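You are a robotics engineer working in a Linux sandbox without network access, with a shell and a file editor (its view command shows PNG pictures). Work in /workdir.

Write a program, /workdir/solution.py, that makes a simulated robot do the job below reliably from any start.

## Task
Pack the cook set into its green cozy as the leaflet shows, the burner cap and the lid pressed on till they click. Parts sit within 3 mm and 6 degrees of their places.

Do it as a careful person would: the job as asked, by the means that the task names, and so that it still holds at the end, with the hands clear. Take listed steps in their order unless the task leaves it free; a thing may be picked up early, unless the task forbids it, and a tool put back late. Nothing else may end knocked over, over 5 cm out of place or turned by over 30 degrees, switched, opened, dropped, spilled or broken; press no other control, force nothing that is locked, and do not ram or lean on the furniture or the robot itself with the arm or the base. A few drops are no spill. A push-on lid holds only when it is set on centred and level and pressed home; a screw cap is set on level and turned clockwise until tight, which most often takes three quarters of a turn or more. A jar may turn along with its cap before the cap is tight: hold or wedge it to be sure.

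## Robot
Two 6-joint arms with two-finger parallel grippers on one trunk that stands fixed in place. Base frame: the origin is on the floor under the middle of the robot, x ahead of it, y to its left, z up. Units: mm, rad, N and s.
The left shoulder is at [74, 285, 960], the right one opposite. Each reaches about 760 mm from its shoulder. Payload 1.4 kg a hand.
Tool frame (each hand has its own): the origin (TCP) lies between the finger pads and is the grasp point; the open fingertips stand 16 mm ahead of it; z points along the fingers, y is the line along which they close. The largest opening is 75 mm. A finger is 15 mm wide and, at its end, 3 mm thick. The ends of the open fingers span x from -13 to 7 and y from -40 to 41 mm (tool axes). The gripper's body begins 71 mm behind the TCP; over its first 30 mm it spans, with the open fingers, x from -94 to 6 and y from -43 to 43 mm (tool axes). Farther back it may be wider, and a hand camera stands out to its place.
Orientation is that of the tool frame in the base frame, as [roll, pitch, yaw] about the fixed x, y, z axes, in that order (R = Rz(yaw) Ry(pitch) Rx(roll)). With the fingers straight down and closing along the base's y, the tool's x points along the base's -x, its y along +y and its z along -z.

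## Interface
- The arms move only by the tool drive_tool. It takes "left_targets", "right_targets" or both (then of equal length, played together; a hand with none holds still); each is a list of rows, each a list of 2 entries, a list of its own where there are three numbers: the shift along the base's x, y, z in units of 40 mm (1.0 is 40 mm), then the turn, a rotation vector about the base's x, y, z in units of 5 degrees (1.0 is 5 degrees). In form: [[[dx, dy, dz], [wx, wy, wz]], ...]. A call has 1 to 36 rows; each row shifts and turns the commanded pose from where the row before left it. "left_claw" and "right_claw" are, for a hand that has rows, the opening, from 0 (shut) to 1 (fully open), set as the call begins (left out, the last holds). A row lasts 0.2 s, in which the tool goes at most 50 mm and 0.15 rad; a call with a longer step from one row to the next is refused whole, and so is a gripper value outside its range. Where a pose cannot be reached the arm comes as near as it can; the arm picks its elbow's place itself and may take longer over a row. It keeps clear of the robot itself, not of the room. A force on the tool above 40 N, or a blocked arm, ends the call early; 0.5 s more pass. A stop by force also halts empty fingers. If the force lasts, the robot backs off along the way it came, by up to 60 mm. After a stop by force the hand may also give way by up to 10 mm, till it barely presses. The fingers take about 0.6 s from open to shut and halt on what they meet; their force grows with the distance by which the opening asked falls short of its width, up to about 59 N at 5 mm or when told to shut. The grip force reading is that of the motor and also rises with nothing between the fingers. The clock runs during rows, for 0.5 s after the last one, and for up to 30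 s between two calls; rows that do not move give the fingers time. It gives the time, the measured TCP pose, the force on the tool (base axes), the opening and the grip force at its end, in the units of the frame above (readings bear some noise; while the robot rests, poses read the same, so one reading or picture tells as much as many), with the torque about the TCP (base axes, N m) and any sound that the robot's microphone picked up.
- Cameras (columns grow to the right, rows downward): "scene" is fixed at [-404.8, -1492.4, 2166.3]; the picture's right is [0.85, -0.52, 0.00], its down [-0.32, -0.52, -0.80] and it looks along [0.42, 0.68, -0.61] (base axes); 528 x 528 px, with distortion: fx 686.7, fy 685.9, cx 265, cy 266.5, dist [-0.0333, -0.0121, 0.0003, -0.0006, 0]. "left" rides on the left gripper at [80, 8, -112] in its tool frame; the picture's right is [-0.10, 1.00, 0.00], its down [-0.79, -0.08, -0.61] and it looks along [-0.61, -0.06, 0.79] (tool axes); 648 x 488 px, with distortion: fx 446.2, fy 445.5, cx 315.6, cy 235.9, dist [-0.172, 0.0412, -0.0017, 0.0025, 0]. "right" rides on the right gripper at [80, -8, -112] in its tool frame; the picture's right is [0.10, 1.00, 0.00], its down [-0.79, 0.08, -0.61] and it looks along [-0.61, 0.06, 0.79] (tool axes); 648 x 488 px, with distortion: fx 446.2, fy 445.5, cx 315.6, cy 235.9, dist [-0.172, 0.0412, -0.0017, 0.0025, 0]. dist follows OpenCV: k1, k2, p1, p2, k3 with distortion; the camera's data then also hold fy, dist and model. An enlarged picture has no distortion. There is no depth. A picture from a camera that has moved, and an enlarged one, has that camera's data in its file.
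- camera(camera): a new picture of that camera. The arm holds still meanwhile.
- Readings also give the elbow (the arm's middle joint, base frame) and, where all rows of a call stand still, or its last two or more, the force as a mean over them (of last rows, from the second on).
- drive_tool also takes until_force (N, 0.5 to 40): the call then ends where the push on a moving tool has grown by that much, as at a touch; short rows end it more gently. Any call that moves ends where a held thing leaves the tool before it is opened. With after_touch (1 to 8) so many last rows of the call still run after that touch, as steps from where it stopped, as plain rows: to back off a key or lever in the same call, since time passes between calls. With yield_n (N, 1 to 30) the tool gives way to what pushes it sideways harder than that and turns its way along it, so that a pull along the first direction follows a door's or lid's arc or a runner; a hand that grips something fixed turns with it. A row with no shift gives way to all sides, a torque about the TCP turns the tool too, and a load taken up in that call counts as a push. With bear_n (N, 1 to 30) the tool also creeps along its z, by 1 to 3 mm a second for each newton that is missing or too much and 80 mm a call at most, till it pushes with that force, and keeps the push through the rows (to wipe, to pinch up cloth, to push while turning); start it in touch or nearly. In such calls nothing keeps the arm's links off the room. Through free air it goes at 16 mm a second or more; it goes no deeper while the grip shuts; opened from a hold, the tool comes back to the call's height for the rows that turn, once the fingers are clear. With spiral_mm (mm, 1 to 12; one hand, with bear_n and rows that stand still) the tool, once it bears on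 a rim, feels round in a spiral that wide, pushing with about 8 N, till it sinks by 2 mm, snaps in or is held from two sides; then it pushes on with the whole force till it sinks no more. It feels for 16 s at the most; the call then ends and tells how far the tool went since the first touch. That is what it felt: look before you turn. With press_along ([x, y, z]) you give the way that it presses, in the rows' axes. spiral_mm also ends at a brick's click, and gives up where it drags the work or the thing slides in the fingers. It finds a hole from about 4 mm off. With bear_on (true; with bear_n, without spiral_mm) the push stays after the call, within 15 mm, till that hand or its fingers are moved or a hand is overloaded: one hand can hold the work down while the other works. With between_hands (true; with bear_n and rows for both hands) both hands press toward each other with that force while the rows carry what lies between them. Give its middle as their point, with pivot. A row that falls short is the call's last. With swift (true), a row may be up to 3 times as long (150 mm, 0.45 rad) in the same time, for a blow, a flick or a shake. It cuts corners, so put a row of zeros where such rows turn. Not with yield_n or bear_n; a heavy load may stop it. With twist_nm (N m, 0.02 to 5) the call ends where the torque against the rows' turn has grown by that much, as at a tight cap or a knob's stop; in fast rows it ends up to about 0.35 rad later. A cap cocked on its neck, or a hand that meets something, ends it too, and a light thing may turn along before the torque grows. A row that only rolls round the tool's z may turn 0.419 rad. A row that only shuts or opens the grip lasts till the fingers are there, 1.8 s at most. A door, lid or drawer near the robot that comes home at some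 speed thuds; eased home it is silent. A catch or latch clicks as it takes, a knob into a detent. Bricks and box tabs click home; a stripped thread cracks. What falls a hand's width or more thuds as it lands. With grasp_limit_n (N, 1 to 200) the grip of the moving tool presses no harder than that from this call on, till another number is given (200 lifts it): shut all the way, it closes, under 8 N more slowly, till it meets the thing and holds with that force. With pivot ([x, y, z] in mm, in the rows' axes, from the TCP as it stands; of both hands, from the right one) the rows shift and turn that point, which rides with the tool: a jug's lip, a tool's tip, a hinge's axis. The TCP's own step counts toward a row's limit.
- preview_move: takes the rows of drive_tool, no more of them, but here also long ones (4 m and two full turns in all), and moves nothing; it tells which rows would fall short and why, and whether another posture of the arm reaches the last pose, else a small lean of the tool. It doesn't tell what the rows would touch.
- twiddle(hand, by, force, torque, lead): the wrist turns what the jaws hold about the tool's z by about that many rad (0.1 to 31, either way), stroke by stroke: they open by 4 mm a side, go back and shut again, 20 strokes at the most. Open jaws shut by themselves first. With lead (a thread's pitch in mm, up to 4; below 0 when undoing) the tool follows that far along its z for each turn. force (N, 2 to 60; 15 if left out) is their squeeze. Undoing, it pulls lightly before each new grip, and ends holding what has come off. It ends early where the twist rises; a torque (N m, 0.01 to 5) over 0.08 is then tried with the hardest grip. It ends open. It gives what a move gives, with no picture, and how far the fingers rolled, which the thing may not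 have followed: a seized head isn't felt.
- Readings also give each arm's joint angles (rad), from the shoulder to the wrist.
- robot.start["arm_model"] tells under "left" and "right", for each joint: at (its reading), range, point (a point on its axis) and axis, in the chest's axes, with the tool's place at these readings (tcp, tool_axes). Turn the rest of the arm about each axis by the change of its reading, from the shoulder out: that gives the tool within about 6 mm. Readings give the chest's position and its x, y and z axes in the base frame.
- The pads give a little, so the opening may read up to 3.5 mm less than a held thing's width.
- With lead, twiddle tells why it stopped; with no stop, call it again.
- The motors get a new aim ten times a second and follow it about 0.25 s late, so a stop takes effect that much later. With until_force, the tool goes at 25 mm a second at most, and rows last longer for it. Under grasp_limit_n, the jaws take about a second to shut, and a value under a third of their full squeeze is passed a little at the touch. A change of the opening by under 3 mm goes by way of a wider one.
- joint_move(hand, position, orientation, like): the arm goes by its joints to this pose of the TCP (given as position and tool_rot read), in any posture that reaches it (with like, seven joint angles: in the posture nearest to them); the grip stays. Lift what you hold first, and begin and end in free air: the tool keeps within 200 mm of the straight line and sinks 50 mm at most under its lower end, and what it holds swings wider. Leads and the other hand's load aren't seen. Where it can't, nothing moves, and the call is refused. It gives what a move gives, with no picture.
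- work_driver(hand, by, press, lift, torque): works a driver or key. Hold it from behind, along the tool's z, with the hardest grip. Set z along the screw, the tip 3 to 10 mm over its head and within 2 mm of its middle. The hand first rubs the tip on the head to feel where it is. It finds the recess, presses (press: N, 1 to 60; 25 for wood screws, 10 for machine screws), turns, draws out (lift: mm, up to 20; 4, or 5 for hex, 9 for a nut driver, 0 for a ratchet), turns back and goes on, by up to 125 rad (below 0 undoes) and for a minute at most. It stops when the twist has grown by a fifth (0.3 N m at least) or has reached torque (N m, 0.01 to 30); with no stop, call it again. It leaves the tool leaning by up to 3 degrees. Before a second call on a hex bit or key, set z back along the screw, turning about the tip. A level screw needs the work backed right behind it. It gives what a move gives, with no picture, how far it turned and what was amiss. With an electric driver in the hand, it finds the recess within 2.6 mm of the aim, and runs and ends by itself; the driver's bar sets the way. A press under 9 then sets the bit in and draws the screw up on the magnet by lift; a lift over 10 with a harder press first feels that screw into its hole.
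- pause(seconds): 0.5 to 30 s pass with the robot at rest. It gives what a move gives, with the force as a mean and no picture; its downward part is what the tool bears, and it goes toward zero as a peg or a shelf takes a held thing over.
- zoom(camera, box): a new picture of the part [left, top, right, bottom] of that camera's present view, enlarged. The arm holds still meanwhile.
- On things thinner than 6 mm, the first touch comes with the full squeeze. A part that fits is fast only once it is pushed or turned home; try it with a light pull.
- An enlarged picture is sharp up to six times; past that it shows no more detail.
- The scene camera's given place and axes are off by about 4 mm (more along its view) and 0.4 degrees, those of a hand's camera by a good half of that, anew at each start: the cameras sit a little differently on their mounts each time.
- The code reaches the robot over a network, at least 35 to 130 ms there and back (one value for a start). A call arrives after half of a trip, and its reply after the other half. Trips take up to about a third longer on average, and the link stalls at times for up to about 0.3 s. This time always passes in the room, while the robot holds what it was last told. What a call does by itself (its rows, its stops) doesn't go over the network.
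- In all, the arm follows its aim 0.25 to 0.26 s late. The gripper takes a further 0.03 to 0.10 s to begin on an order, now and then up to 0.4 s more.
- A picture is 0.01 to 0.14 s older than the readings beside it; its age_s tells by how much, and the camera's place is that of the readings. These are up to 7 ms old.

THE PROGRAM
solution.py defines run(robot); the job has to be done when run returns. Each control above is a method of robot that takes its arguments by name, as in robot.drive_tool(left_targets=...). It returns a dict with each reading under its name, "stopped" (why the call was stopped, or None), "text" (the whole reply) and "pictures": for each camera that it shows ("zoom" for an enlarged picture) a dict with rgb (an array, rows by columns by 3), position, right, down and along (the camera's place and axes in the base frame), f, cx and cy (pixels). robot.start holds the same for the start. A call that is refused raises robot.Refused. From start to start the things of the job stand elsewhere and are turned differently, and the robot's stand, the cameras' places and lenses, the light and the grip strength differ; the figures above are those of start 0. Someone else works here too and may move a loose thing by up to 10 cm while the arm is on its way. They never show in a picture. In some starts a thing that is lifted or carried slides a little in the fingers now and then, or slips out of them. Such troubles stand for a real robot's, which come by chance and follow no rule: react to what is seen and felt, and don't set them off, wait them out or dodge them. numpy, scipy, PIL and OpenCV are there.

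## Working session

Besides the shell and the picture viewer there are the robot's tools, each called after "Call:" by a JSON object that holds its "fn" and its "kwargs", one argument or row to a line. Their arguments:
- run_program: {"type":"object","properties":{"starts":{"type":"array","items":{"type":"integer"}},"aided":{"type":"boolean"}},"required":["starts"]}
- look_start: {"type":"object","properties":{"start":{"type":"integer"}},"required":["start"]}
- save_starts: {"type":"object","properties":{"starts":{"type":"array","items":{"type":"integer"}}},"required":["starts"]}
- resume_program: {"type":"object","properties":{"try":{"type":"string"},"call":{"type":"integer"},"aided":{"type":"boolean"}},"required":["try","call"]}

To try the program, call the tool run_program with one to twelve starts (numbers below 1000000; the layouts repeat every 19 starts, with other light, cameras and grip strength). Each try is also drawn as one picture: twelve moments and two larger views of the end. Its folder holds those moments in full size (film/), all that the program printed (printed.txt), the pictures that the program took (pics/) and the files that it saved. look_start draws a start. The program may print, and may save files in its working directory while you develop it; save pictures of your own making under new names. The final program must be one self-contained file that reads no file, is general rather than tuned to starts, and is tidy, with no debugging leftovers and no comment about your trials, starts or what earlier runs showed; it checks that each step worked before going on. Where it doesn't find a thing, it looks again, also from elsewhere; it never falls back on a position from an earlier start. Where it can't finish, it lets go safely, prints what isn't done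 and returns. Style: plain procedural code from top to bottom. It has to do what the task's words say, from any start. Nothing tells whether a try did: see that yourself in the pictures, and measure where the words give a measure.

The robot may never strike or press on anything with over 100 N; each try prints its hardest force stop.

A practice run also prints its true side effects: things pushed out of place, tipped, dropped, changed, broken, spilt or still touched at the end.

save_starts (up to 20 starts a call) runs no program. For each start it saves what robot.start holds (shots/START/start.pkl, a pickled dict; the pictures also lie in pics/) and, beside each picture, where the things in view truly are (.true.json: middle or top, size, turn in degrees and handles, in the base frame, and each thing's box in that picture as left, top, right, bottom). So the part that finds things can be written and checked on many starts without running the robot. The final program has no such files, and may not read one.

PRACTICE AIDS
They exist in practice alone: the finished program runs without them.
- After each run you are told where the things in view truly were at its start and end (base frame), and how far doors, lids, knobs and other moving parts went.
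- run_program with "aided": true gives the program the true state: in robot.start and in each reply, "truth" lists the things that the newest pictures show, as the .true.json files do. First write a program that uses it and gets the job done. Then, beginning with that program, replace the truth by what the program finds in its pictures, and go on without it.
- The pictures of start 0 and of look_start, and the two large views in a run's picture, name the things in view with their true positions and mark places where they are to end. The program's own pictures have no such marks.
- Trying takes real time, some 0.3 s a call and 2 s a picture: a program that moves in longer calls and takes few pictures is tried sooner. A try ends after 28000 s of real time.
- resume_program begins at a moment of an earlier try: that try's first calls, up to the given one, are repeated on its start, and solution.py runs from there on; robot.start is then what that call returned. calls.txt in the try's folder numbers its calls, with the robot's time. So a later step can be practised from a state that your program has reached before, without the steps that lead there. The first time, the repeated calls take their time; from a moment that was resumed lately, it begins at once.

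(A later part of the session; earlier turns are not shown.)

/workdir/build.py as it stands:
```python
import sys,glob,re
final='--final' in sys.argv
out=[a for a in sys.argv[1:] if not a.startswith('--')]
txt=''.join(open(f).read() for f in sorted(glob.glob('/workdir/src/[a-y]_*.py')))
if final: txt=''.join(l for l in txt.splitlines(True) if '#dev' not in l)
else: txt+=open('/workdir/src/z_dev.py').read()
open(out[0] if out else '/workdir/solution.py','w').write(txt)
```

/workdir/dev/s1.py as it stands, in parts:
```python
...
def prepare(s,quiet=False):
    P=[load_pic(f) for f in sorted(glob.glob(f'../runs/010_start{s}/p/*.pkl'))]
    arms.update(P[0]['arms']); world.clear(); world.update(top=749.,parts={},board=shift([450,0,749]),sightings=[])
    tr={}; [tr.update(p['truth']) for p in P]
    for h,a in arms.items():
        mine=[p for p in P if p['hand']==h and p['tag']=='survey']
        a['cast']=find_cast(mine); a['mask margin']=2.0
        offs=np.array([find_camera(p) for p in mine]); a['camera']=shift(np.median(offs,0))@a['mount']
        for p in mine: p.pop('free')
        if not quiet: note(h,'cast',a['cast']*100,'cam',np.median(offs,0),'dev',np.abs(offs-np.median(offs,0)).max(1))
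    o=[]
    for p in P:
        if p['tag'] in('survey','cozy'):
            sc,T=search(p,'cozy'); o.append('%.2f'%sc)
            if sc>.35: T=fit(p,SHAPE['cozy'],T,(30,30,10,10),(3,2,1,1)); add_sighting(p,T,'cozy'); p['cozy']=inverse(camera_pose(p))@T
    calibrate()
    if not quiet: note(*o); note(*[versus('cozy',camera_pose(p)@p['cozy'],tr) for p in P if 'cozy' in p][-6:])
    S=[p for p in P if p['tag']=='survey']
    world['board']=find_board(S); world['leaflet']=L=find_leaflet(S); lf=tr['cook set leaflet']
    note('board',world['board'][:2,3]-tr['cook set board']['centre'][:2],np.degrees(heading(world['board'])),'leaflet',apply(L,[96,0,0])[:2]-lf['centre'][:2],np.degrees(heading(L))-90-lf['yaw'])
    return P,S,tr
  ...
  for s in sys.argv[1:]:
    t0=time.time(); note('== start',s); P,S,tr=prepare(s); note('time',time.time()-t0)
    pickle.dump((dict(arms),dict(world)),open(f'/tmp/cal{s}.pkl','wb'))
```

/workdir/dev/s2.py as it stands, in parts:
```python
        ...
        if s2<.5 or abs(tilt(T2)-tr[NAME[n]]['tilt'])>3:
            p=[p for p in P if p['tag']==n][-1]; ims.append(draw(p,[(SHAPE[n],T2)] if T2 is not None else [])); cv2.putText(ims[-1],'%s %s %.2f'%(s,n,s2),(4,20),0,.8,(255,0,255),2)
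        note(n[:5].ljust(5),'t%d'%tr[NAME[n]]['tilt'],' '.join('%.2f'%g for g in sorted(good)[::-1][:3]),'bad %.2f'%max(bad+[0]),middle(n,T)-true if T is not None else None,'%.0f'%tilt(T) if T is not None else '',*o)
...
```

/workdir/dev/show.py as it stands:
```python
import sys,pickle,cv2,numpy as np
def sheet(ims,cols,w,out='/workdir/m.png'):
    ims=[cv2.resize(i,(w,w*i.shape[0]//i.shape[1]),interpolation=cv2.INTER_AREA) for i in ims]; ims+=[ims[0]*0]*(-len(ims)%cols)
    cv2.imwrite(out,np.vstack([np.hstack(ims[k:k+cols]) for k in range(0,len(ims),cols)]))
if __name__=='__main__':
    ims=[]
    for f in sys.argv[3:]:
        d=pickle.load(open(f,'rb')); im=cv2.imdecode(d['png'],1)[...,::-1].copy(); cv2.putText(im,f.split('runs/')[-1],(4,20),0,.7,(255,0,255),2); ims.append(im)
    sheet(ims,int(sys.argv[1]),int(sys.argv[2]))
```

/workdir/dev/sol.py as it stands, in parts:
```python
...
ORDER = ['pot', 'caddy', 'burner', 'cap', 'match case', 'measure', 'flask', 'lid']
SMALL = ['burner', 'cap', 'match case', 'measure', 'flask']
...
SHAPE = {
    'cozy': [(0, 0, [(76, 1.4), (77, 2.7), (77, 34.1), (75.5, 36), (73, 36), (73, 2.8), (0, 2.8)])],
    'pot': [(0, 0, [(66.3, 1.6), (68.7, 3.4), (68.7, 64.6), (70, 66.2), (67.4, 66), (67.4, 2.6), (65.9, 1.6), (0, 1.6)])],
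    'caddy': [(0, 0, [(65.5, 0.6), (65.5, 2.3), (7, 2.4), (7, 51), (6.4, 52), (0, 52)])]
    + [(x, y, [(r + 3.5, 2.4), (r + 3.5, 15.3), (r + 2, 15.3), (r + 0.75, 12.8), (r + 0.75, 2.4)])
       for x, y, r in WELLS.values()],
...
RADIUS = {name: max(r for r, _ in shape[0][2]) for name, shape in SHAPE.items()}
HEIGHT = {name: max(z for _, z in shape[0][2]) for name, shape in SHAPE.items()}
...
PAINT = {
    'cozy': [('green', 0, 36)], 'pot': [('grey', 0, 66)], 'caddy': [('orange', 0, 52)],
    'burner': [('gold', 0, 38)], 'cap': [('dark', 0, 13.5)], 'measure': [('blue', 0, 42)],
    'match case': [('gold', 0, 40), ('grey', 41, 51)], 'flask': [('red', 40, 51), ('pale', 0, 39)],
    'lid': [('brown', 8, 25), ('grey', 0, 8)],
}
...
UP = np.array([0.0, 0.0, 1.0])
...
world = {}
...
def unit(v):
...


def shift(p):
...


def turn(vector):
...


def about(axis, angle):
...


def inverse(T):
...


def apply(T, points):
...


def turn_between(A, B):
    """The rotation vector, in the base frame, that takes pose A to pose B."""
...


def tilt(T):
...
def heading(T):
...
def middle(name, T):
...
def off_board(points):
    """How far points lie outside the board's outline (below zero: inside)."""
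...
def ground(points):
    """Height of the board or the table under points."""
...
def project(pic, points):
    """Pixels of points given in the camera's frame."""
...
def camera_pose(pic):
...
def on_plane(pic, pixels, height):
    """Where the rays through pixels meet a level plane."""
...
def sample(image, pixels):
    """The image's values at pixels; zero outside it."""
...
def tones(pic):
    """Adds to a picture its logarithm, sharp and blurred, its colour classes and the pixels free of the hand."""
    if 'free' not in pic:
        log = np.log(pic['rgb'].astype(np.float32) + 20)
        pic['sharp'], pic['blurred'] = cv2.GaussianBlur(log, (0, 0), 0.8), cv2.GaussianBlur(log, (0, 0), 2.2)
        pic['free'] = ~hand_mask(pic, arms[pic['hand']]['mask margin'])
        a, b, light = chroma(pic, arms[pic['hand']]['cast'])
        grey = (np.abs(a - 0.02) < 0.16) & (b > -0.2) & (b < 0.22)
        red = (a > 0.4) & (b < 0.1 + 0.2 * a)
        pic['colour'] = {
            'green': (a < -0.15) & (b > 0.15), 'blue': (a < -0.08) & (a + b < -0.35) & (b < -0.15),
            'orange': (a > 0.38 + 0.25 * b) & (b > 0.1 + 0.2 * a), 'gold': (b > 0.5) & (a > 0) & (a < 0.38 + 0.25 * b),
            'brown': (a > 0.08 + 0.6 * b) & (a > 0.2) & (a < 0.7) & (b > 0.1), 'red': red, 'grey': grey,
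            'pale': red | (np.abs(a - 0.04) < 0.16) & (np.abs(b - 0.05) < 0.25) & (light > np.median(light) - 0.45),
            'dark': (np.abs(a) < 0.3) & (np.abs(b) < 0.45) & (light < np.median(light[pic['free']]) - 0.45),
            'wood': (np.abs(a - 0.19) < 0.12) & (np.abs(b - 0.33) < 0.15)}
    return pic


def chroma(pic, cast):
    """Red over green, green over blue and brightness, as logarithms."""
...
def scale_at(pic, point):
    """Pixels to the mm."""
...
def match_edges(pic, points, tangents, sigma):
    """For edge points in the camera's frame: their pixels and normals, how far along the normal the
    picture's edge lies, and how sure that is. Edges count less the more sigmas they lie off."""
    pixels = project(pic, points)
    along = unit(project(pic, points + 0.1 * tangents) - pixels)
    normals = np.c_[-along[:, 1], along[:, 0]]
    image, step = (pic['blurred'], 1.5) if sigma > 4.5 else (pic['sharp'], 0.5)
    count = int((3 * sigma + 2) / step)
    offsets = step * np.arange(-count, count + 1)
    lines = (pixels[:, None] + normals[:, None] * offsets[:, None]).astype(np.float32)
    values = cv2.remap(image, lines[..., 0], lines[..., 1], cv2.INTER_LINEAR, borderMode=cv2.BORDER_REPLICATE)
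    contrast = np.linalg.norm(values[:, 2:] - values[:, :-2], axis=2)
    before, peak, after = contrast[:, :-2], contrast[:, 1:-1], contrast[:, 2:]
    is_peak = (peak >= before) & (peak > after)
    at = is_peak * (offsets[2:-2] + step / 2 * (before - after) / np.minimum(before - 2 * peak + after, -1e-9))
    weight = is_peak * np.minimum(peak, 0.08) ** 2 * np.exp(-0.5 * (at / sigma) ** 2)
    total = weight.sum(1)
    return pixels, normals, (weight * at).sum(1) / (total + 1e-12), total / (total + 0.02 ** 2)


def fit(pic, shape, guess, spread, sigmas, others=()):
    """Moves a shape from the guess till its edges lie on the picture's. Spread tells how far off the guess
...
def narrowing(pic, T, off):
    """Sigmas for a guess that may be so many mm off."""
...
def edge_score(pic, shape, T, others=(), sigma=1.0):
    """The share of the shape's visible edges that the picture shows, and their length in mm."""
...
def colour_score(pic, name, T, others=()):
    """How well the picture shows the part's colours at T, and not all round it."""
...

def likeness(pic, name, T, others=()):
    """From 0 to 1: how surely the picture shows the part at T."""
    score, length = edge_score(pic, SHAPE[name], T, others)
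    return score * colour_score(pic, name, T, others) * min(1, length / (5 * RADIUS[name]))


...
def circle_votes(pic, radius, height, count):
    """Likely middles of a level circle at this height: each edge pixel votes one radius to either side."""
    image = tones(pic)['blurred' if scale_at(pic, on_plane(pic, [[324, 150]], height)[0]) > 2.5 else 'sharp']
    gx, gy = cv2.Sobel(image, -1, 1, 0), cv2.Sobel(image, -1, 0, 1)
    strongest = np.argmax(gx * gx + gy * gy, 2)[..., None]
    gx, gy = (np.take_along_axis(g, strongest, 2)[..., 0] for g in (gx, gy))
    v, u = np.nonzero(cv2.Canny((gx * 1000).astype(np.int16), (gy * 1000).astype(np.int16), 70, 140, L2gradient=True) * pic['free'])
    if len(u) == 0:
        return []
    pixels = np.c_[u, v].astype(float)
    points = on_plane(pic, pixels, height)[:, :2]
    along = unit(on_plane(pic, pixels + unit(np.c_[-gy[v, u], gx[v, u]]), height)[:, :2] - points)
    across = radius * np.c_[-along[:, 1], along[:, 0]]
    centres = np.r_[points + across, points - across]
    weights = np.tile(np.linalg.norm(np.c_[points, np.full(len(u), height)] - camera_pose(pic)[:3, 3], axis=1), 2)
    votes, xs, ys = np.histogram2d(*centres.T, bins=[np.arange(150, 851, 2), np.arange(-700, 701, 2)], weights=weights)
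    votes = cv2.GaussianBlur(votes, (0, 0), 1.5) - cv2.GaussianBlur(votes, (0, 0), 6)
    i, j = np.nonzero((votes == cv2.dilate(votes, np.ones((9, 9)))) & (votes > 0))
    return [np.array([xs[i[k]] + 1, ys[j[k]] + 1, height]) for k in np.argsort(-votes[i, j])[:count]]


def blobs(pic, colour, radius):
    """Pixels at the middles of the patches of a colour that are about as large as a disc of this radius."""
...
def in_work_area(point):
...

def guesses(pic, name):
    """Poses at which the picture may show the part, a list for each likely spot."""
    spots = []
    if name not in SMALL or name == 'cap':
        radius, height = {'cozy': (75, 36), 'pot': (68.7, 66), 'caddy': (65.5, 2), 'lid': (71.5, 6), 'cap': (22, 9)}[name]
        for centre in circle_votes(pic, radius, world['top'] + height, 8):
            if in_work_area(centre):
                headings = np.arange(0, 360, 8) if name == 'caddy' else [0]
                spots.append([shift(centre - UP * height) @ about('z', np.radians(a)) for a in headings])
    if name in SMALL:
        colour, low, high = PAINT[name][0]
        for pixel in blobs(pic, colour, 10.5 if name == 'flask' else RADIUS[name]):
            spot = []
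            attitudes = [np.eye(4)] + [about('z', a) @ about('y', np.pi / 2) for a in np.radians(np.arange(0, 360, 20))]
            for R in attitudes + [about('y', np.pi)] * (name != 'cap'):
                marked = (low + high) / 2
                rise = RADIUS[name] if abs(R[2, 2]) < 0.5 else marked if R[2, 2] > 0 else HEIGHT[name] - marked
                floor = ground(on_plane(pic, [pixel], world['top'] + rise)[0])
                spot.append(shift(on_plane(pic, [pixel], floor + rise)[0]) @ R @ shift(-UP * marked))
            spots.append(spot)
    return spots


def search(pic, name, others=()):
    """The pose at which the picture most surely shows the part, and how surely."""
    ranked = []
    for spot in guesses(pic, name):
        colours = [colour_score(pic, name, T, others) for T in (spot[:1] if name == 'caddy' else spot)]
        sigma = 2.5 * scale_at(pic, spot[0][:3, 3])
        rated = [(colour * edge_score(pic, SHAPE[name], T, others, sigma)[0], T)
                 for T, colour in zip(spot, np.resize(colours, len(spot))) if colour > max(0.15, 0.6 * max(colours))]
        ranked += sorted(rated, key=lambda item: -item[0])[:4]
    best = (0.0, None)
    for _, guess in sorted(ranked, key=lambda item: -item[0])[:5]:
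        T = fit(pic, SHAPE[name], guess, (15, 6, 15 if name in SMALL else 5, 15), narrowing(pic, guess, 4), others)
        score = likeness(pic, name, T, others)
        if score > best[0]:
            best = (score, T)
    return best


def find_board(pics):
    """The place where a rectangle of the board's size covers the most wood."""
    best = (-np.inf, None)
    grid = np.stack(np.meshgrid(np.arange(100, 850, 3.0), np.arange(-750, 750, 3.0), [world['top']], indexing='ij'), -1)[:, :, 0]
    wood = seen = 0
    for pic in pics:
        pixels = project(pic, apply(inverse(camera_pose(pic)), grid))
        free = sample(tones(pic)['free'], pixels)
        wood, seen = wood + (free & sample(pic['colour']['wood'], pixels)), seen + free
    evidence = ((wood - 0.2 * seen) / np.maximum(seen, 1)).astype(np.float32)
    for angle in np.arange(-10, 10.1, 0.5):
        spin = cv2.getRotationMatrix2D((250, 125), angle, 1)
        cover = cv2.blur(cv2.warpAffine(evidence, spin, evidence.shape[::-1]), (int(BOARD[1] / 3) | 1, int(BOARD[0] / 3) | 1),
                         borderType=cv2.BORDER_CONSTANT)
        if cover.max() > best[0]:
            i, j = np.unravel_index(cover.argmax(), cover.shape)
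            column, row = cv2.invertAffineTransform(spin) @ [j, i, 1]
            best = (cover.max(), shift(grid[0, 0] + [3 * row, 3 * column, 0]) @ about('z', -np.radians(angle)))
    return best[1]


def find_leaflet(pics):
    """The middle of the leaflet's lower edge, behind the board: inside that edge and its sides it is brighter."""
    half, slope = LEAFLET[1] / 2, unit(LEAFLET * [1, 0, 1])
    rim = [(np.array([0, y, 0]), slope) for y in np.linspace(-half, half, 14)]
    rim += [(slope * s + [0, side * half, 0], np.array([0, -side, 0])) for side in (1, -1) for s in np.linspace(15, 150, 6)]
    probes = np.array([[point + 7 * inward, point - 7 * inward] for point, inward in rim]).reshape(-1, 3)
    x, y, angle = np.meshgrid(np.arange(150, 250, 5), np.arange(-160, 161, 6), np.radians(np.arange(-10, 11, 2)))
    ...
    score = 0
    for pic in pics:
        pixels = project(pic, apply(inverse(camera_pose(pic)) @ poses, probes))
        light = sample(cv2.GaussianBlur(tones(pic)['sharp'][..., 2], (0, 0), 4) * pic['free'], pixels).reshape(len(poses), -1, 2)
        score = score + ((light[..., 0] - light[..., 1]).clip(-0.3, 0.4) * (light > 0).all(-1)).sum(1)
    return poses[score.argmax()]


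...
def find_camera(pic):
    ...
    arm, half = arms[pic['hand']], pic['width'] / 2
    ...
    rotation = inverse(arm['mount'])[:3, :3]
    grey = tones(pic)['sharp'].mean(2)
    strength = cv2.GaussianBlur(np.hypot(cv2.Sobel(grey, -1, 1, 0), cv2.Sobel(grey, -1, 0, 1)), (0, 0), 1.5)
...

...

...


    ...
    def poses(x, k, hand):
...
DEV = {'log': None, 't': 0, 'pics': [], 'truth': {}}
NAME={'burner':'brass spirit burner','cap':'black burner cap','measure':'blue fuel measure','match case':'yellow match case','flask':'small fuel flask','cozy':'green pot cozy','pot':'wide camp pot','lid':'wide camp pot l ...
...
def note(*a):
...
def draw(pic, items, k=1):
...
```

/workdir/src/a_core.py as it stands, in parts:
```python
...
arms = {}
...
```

View /workdir/m.png

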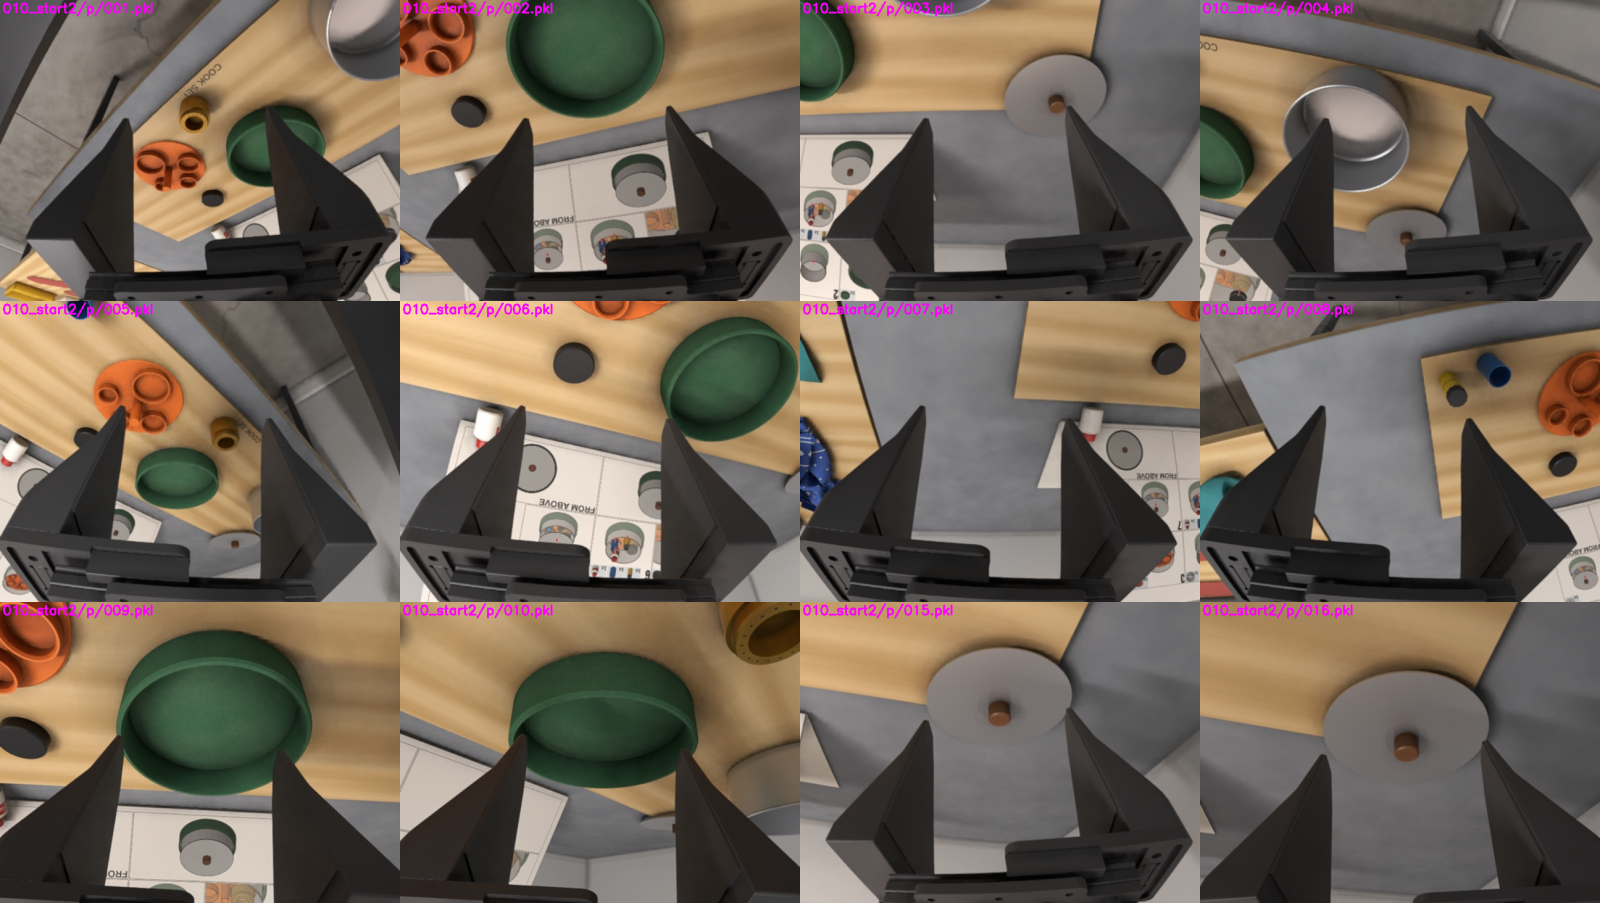

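```bash
cd /workdir && python3 - <<'EOF'
import re
e=open('src/e_fit.py').read()
e=e.replace('''    """Adds to a picture its logarithm, sharp and blurred, its colour classes and the pixels free of the hand."""
    if 'free' not in pic:
        log = np.log(pic['rgb'].astype(np.float32) + 20)
        pic['sharp'], pic['blurred'] = cv2.GaussianBlur(log, (0, 0), 0.8), cv2.GaussianBlur(log, (0, 0), 2.2)
''','''    """Adds to a picture a sharp and a blurred copy, its colour classes and the pixels free of the hand."""
    if 'free' not in pic:
        lifted = pic['rgb'].astype(np.float32) + 20
        pic['sharp'], pic['blurred'] = cv2.GaussianBlur(lifted, (0, 0), 0.8), cv2.GaussianBlur(lifted, (0, 0), 2.2)
''')
e=e.replace('''    contrast = np.linalg.norm(values[:, 2:] - values[:, :-2], axis=2)
    before, peak, after = contrast[:, :-2], contrast[:, 1:-1], contrast[:, 2:]
''','''    slope = values[:, 2:] - values[:, :-2]
    contrast = np.linalg.norm(slope, axis=2)
    before, peak, after = contrast[:, :-2], contrast[:, 1:-1], contrast[:, 2:]
''')
e=e.replace('''    weight = is_peak * np.minimum(peak, 0.08) ** 2 * np.exp(-0.5 * (at / sigma) ** 2)
''','''    strength = np.linalg.norm(slope[:, 1:-1] / values[:, 2:-2], axis=2)
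    weight = is_peak * np.minimum(strength, 0.08) ** 2 * np.exp(-0.5 * (at / sigma) ** 2)
''')
e=e.replace('''def likeness(pic, name, T, others=()):
    """From 0 to 1: how surely the picture shows the part at T."""
    score, length = edge_score(pic, SHAPE[name], T, others)
    return score * colour_score(pic, name, T, others) * min(1, length / (5 * RADIUS[name]))
''','''def mouth_score(pic, T):
    """How well the measure's end that faces the camera agrees with T: its mouth is darker than its rim."""
    seen = inverse(camera_pose(pic)) @ T
    mouth = inverse(seen)[2, 3] > HEIGHT['measure'] / 2
    angles = np.linspace(0, 2 * np.pi, 36)
    rim, inside = (sample(tones(pic)['sharp'][..., 2], project(pic, apply(seen, np.c_[
        r * np.cos(angles), r * np.sin(angles), 0 * angles + mouth * HEIGHT['measure']]))) for r in (12.4, 9.5))
    step = np.median(np.log((rim + 1) / (inside + 1)))
    note('   mouth', mouth, step, 'view %.0f' % np.degrees(np.arccos(abs(unit(inverse(seen)[:3, 3])[2])))) if DEV.get('mouth') else None  #dev
    return 1 - 0.3 * abs(np.clip(step / 0.2, 0, 1) - mouth)


def likeness(pic, name, T, others=()):
    """From 0 to 1: how surely the picture shows the part at T."""
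    score, length = edge_score(pic, SHAPE[name], T, others)
    score *= colour_score(pic, name, T, others) * min(1, length / (5 * RADIUS[name]))
    return score * mouth_score(pic, T) if name == 'measure' else score
''')
open('src/e_fit.py','w').write(e)
f=open('src/f_find.py').read()
f=f.replace("""    image = tones(pic)['blurred' if scale_at(pic, on_plane(pic, [[324, 150]], height)[0]) > 2.5 else 'sharp']
""","""    image = np.log(tones(pic)['blurred' if scale_at(pic, on_plane(pic, [[324, 150]], height)[0]) > 2.5 else 'sharp'])
""")
f=f.replace("cv2.GaussianBlur(tones(pic)['sharp'][..., 2], (0, 0), 4)","cv2.GaussianBlur(np.log(tones(pic)['sharp'][..., 2]), (0, 0), 4)")
f=f.replace("grey = tones(pic)['sharp'].mean(2)","grey = np.log(tones(pic)['sharp']).mean(2)")
f=f.replace("    return poses[score.argmax()]","    return poses[score.argmax()] @ shift([-10, 0, 0])")
a=f.index('def guesses'); b=f.index('def find_board')
f=f[:a]+'''def guesses(pic, name):
    """Poses at which the picture may show the part, a list for each likely spot."""
    spots = []
    if name not in SMALL or name == 'cap':
        radius, height = {'cozy': (75, 36), 'pot': (68.7, 66), 'caddy': (65.5, 2), 'lid': (71.5, 6), 'cap': (22, 9)}[name]
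        for centre in circle_votes(pic, radius, world['top'] + height, 8):
            if in_work_area(centre):
                headings = np.arange(0, 360, 8) if name == 'caddy' else [0]
                spots.append([shift(centre - UP * height) @ about('z', np.radians(a)) for a in headings])
    if name in SMALL:
        colour, low, high = PAINT[name][0]
        marked = (low + high) / 2
        attitudes = [(0, 0)] + [(a, 20) for a in range(0, 360, 45)]
        if name != 'cap':
            attitudes += [(a, b) for a in range(0, 360, 20) for b in (60, 90)] + [(0, 180)]
        for pixel in blobs(pic, colour, 10.5 if name == 'flask' else RADIUS[name]):
            spot = []
            for bearing, lean in np.radians(attitudes):
                rise = RADIUS[name] * np.sin(lean) + max(marked * np.cos(lean), (marked - HEIGHT[name]) * np.cos(lean))
                floor = ground(on_plane(pic, [pixel], world['top'] + rise)[0])
                spot.append(shift(on_plane(pic, [pixel], floor + rise)[0])
                            @ about('z', bearing) @ about('y', lean) @ shift(-UP * marked))
            spots.append(spot)
    return spots


def rested(name, T):
    """The nearest pose in which the part stands or lies flat on the board or the table."""
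    centre, axis = middle(name, T), T[:3, 2]
    lying = abs(axis[2]) < 0.7
    flat = unit(axis * ([1, 1, 0] if lying else UP))
    centre[2] = ground(centre) + (RADIUS[name] if lying else HEIGHT[name] / 2)
    spin = np.cross(axis, flat)
    attitude = turn(unit(spin) * np.arcsin(np.linalg.norm(spin))) @ shift(-T[:3, 3]) @ T
    return shift(centre) @ attitude @ shift(-UP * HEIGHT[name] / 2)


def plausibility(name, T):
    """A part that is neither upright nor flat on its side needs the board's edge or the leaflet to lean on."""
    centre, axis = middle(name, T), T[:3, 2]
    flat = rested(name, T)
    if np.linalg.norm(turn_between(T, flat)) < 0.045 and abs(T[2, 3] - flat[2, 3]) < 7:
        return 1.0 if axis[2] > -0.5 else 0.85
    outward = off_board(centre + unit(axis * [1, 1, 0])) - off_board(centre)
    if abs(off_board(centre)) < max(RADIUS[name], HEIGHT[name] / 2) + 8 and (outward > 0.6 or abs(axis[2]) < 0.7):
        return 0.96
    return 0.75


def refine(pic, name, guess, off, others=()):
    """Fits a loose part, both freely and as it would rest. Gives the surer result: how sure, and the pose."""
    T = fit(pic, SHAPE[name], guess, (15, 6, 15 if name in SMALL else 5, 15), narrowing(pic, guess, off), others)
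    flat = fit(pic, SHAPE[name], rested(name, T), (15, 1, 0.3, 15), narrowing(pic, guess, 1.5), others)
    return max([(likeness(pic, name, P, others) * plausibility(name, P), P) for P in (T, flat)], key=lambda item: item[0])


def polish(pic, name, best, others=()):
    """Fits again from poses round the best one, in case that one hangs on a wrong edge."""
    rng = np.random.default_rng(0)
    for _ in range(8):
        centre = middle(name, best[1])
        nudge = shift(centre + rng.normal(0, 1.5, 3)) @ turn(rng.normal(0, 2.5 / RADIUS[name], 3)) @ shift(-centre)
        best = max(best, refine(pic, name, nudge @ best[1], 1.2, others), key=lambda item: item[0])
    return best


def search(pic, name, others=()):
    """How surely the picture shows the part, and the pose at which it does so best."""
    ranked = []
    for spot in guesses(pic, name):
        colours = [colour_score(pic, name, T, others) for T in (spot[:1] if name == 'caddy' else spot)]
        sigma = 2.5 * scale_at(pic, spot[0][:3, 3])
        rated = [(colour * edge_score(pic, SHAPE[name], T, others, sigma)[0] * plausibility(name, T), T)
                 for T, colour in zip(spot, np.resize(colours, len(spot))) if colour > max(0.15, 0.6 * max(colours))]
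        ranked += sorted(rated, key=lambda item: -item[0])[:6]
    guessed = [T for _, T in sorted(ranked, key=lambda item: -item[0])[:7]]
    return max([(0.0, None)] + [refine(pic, name, T, 4, others) for T in guessed], key=lambda item: item[0])


'''+f[b:]
open('src/f_find.py','w').write(f)
s=open('dev/s1.py').read().replace("if sc>.35","if sc>.45"); open('dev/s1.py','w').write(s)
EOF
cat > dev/s3.py <<'EOF'
from s1 import *
from show import sheet
ims=[]
for s in sys.argv[2:]:
    note('== start',s); P,S,tr=prepare(s,True); t0=time.time()
    c=np.median([(camera_pose(p)@p['cozy'])[:3,3] for p in P if 'cozy' in p],0)+UP*18; t=np.array(tr[NAME['cozy']]['centre'])
    G=shift(c)@about('z',heading(world['board']))@shift(-t); o=[]
    for n in ORDER:
        true=apply(G,tr[NAME[n]]['centre']); pp=[p for p in P if p['tag']==n]
        if not pp: continue
        p=pp[-1]; r=search(p,n)
        if r[1] is None: o.append(n+' NONE'); continue
        s2,T2=polish(p,n,r)
        o+=[n[:4],'%.2f>%.2f'%(r[0],s2),'[%d %d %d]'%tuple(np.round(middle(n,T2)-true)),'t%.0f/%d |'%(tilt(T2),tr[NAME[n]]['tilt'])]
        if n=='measure': DEV['mouth']=1; mouth_score(p,T2); DEV['mouth']=0
        if s2<.5 or abs(tilt(T2)-tr[NAME[n]]['tilt'])>3:
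            ims.append(draw(p,[(SHAPE[n],T2)])); cv2.putText(ims[-1],'%s %s %.2f'%(s,n,s2),(4,20),0,.8,(255,0,255),2)
    note(*o,'time %.0f'%(time.time()-t0))
if ims: sheet(ims,4,400,sys.argv[1])
EOF
python3 build.py dev/sol.py && cd dev && export OMP_NUM_THREADS=1 OPENBLAS_NUM_THREADS=1 && (python3 s3.py ../m.png 0 2 5 7 9 > /tmp/a.txt 2>&1 & python3 s3.py ../m2.png 11 14 16 17 18 > /tmp/b.txt 2>&1; wait); grep -v "^calib\|^board" /tmp/a.txt /tmp/b.txt -h
```

```text
== start 0
   mouth True 0.98 view 32
pot 0.59>0.59 [-2 0 3] t0/0 | cadd 0.81>0.81 [-1 -1 2] t0/0 | burn 0.72>0.72 [0 -3 -1] t1/0 | cap 0.71>0.72 [1 -5 -3] t1/0 | matc 0.71>0.71 [1 1 3] t90/90 | meas 0.64>0.64 [-1 -4 0] t1/0 | flas 0.75>0.77 [0 2 2] t1/0 | lid 0.74>0.74 [0 2 0] t8/8 | time 13
== start 2
   mouth True 0.79 view 32
pot 0.70>0.71 [-5 -2 1] t1/0 | cadd 0.80>0.80 [1 -2 2] t0/0 | burn 0.72>0.73 [0 -2 0] t0/0 | cap 0.83>0.83 [-1 2 -2] t1/0 | matc 0.68>0.69 [-3 1 -4] t1/0 | meas 0.66>0.67 [-2 2 -3] t0/0 | flas 0.59>0.59 [-3 -2 -2] t62/61 | lid 0.59>0.59 [-2 0 -2] t5/6 | time 12
== start 5
   mouth True 0.33 view 60
pot 0.79>0.79 [0 1 2] t0/0 | cadd 0.79>0.79 [0 -6 -2] t0/0 | burn 0.60>0.60 [-1 -3 -4] t17/17 | cap 0.82>0.82 [1 -6 -4] t0/0 | matc 0.71>0.71 [2 -4 1] t1/0 | meas 0.63>0.63 [2 -2 -3] t91/91 | flas 0.60>0.61 [-2 -6 -3] t0/0 | lid 0.80>0.80 [-1 4 0] t1/0 | time 11
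== start 7
   mouth True 0.38 view 62
pot 0.67>0.67 [-3 1 2] t0/0 | cadd 0.79>0.80 [2 1 2] t0/0 | burn 0.69>0.70 [1 -2 0] t0/0 | cap 0.60>0.62 [0 -2 -1] t23/24 | matc 0.66>0.67 [1 1 -2] t1/0 | meas 0.71>0.71 [-1 0 1] t90/90 | flas 0.59>0.60 [0 -1 -1] t0/0 | lid 0.48>0.66 [-1 4 -1] t6/6 | time 11
== start 9
   mouth False -0.02 view 39
pot 0.62>0.63 [-2 1 5] t1/0 | cadd 0.82>0.82 [0 0 -1] t0/0 | burn 0.65>0.66 [5 3 -2] t14/15 | cap 0.50>0.52 [2 -2 -4] t15/13 | matc 0.67>0.67 [4 2 -3] t1/0 | meas 0.36>0.36 [11 -3 -13] t115/0 | flas 0.51>0.51 [2 0 -1] t1/0 | lid 0.80>0.80 [-5 7 1] t1/0 | time 12
== start 11
   mouth True 0.78 view 31
pot 0.76>0.77 [-6 0 -4] t0/0 | cadd 0.83>0.83 [-2 -4 2] t1/0 | burn 0.76>0.78 [0 -2 -2] t0/0 | cap 0.76>0.77 [-2 -9 -2] t1/0 | matc 0.68>0.69 [-2 -11 1] t89/90 | meas 0.61>0.61 [-1 -6 -1] t1/0 | flas 0.63>0.63 [-4 -10 1] t90/90 | lid 0.76>0.77 [-1 -2 -2] t0/0 | time 13
== start 14
   mouth True 0.96 view 23
pot 0.72>0.72 [-5 1 1] t0/0 | cadd 0.87>0.87 [3 -1 -1] t0/0 | burn 0.77>0.78 [1 0 0] t0/0 | cap 0.69>0.69 [5 -4 -2] t0/0 | matc 0.71>0.72 [5 -1 -2] t1/0 | meas 0.42>0.42 [4 -4 -2] t1/0 | flas 0.68>0.68 [3 -5 0] t89/90 | lid 0.64>0.64 [-4 -1 0] t5/6 | time 12
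== start 16
   mouth True 1.00 view 35
pot 0.72>0.73 [-3 1 0] t0/0 | cadd 0.82>0.82 [0 0 -1] t5/6 | burn 0.77>0.78 [0 1 -2] t0/0 | cap 0.78>0.78 [0 -1 -2] t0/0 | matc 0.72>0.72 [1 -2 -2] t0/0 | meas 0.73>0.73 [2 0 3] t0/0 | flas 0.71>0.72 [-2 -3 1] t1/0 | lid 0.69>0.89 [-1 0 -1] t0/0 | time 12
== start 17
   mouth True 0.93 view 33
pot 0.70>0.71 [-1 2 0] t1/0 | cadd 0.84>0.84 [-3 -1 2] t1/0 | burn 0.73>0.73 [1 1 -2] t0/0 | cap 0.59>0.60 [-4 -3 5] t22/22 | matc 0.68>0.69 [3 -1 -2] t1/0 | meas 0.57>0.57 [-4 -4 4] t1/0 | flas 0.73>0.74 [-1 -1 0] t1/0 | lid 0.76>0.77 [2 5 1] t0/0 | time 12
== start 18
   mouth True 0.97 view 35
pot 0.74>0.75 [-21 -14 -1] t1/0 | cadd 0.62>0.62 [7 -17 13] t5/0 | burn 0.76>0.76 [-12 0 0] t0/0 | cap 0.50>0.50 [-1 -26 -5] t16/14 | matc 0.52>0.54 [-10 -27 -8] t92/90 | meas 0.73>0.73 [13 -20 1] t1/0 | flas 0.58>0.69 [0 -24 0] t3/0 | lid 0.55>0.61 [-32 13 -1] t5/6 | time 14
```

```bash
cd /workdir && python3 - <<'EOF'
import cv2,numpy as np
a=cv2.imread('m.png');b=cv2.imread('m2.png');print(a.shape,b.shape)
cv2.imwrite('m.png',np.hstack([a[:301,:400],b[:301,:800]]))
EOF
grep "^calib" /tmp/b.txt
```

```text
(301, 1600, 3) (301, 1600, 3)
calib 10 top 755.02 rms 1.62 [-1.6 -2.4 0.6 2.8 1.6 -0.3 -0.0 0.4 -0.1 0.2 0.0 -0.0] [1.7 -3.8 2.6 -4.8 -0.8 -1.9 -0.0 0.3 -0.0 -0.6 0.1 0.0]
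calib 11 top 753.93 rms 0.77 [-1.9 -1.3 0.0 1.5 0.2 1.1 0.0 0.2 0.1 1.0 -0.1 0.0] [1.9 -3.4 1.0 -3.5 0.0 0.1 -0.0 0.4 -0.0 -0.1 -0.3 0.0]
calib 12 top 752.60 rms 0.81 [-0.6 -1.2 0.3 1.3 0.5 0.7 0.0 0.2 0.1 0.4 -0.2 0.0] [1.2 -3.2 1.5 -2.3 0.5 -0.2 -0.0 0.3 0.1 0.5 0.0 0.0]
calib 12 top 749.85 rms 1.87 [1.2 -1.4 0.7 -0.7 3.7 -4.4 0.0 0.2 0.1 0.9 -0.4 -0.0] [0.5 -0.6 1.0 -0.3 -0.2 1.6 -0.0 -0.0 0.0 0.1 0.0 0.0]
calib 12 top 760.61 rms 1.68 [-0.4 -0.9 2.5 1.0 0.1 -0.0 0.0 -0.4 0.1 -1.9 -0.0 0.0] [-2.6 -1.5 -0.4 -0.9 -1.5 1.5 -0.0 0.1 -0.1 0.4 0.1 0.0]
```

View /workdir/m.png

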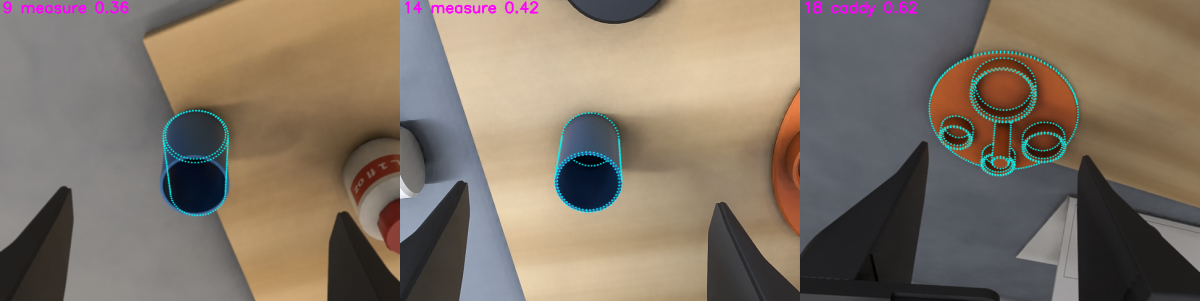

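```bash
cd /workdir/dev && export OMP_NUM_THREADS=1 OPENBLAS_NUM_THREADS=1 && cat > s4.py <<'EOF'
from s1 import *
for s,body,table in((9,(318,235),(100,150)),(14,(306,215),(40,200))):
    P,S,tr=prepare(s,True); p=[p for p in P if p['tag']=='measure'][-1]; a,b,l=chroma(p,arms[p['hand']]['cast'])
    for u,v in [(body[0]+du,body[1]+dv) for du in(-30,0,30) for dv in(-20,0)]+[table]: print(s,u,v,'%.2f %.2f %.2f'%(a[v,u],b[v,u],l[v,u]))
EOF
python3 s4.py | grep -v "^calib\|^board"; grep -h REPLY ../runs/010_start*/log.txt | head -5; head -c 1500 ../runs/010_start2/calls.txt
```

```text
9 288 215 -0.31 -0.35 4.17
9 288 235 -0.39 -0.38 4.15
9 318 215 -0.23 -0.18 4.06
9 318 235 -0.27 -0.23 4.04
9 348 215 -0.10 -0.14 4.02
9 348 235 -0.13 -0.17 4.05
9 100 150 -0.03 -0.04 4.92
14 276 195 0.07 0.05 4.67
14 276 215 -0.07 -0.11 4.70
14 306 195 -0.08 -0.08 4.45
14 306 215 -0.14 -0.12 4.46
14 336 195 0.02 0.05 4.16
14 336 215 -0.03 0.01 4.42
14 40 200 -0.02 -0.02 4.65
   22 REPLY left None {'the left forearm leant on something, up to 5 N': ''}
   27 REPLY right None {'the left forearm leant on something, up to 5 N': ''}
   28 REPLY right None {'the left forearm leant on something, up to 5 N': ''}
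   31 REPLY right None {'the left forearm leant on something, up to 5 N': ''}
   32 REPLY right None {'the left forearm leant on something, up to 5 N': ''}
1 4.4 s drive_tool
2 7.4 s drive_tool
3 8.2 s drive_tool
4 8.3 s camera
5 11.3 s drive_tool
6 12.2 s drive_tool
7 12.2 s camera
8 15.5 s drive_tool
9 16.3 s drive_tool
10 16.4 s camera
11 19.2 s drive_tool
12 20.0 s drive_tool
13 20.1 s camera
14 23.2 s drive_tool
15 28.0 s drive_tool
16 28.8 s drive_tool
17 28.9 s camera
18 31.9 s drive_tool
19 32.7 s drive_tool
20 32.8 s camera
21 36.1 s drive_tool
22 36.9 s drive_tool
23 36.9 s camera
24 39.8 s drive_tool
25 40.6 s drive_tool
26 40.7 s camera
27 45.4 s drive_tool
28 46.2 s drive_tool
29 46.2 s zoom
30 49.5 s drive_tool
31 50.3 s drive_tool
32 50.4 s zoom
33 53.3 s drive_tool
34 54.0 s drive_tool
35 54.1 s zoom
36 60.4 s drive_tool
37 66.3 s drive_tool
38 67.1 s drive_tool
39 67.1 s zoom
40 70.4 s drive_tool
41 71.2 s drive_tool
42 71.3 s zoom
43 75.0 s drive_tool
44 75.8 s drive_tool
45 75.9 s zoom
46 79.7 s drive_tool
47 80.5 s drive_tool
48 80.6 s camera
49 80.7 s zoom
50 83.6 s drive_tool
51 84.4 s drive_tool
52 84.5 s camera
53 84.6 s zoom
54 87.9 s drive_tool
55 88.7 s drive_tool
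56 88.8 s camera
57 88.9 s zoom
58 91.3 s drive_tool
59 92.1 s drive_tool
60 92.2 s camera
61 92.3 s zoom
62 98.4 s drive_tool
63 104.0 s drive_tool
64 104.8 s drive_tool
65 104.9 s camera
66 105.0 s zoom
67 107.5 s drive_tool
68 108.3 s drive_tool
69 108.4 s camera
70 108.5 s zoom
71 111.8 s drive_tool
72 112.5 s drive_tool
73 112.6 s camera
74 112.8 s zoom
75 115.0 s drive_tool
76 115.8 s drive_tool
77 115.9 s camera
78 116.0 s zoom
```

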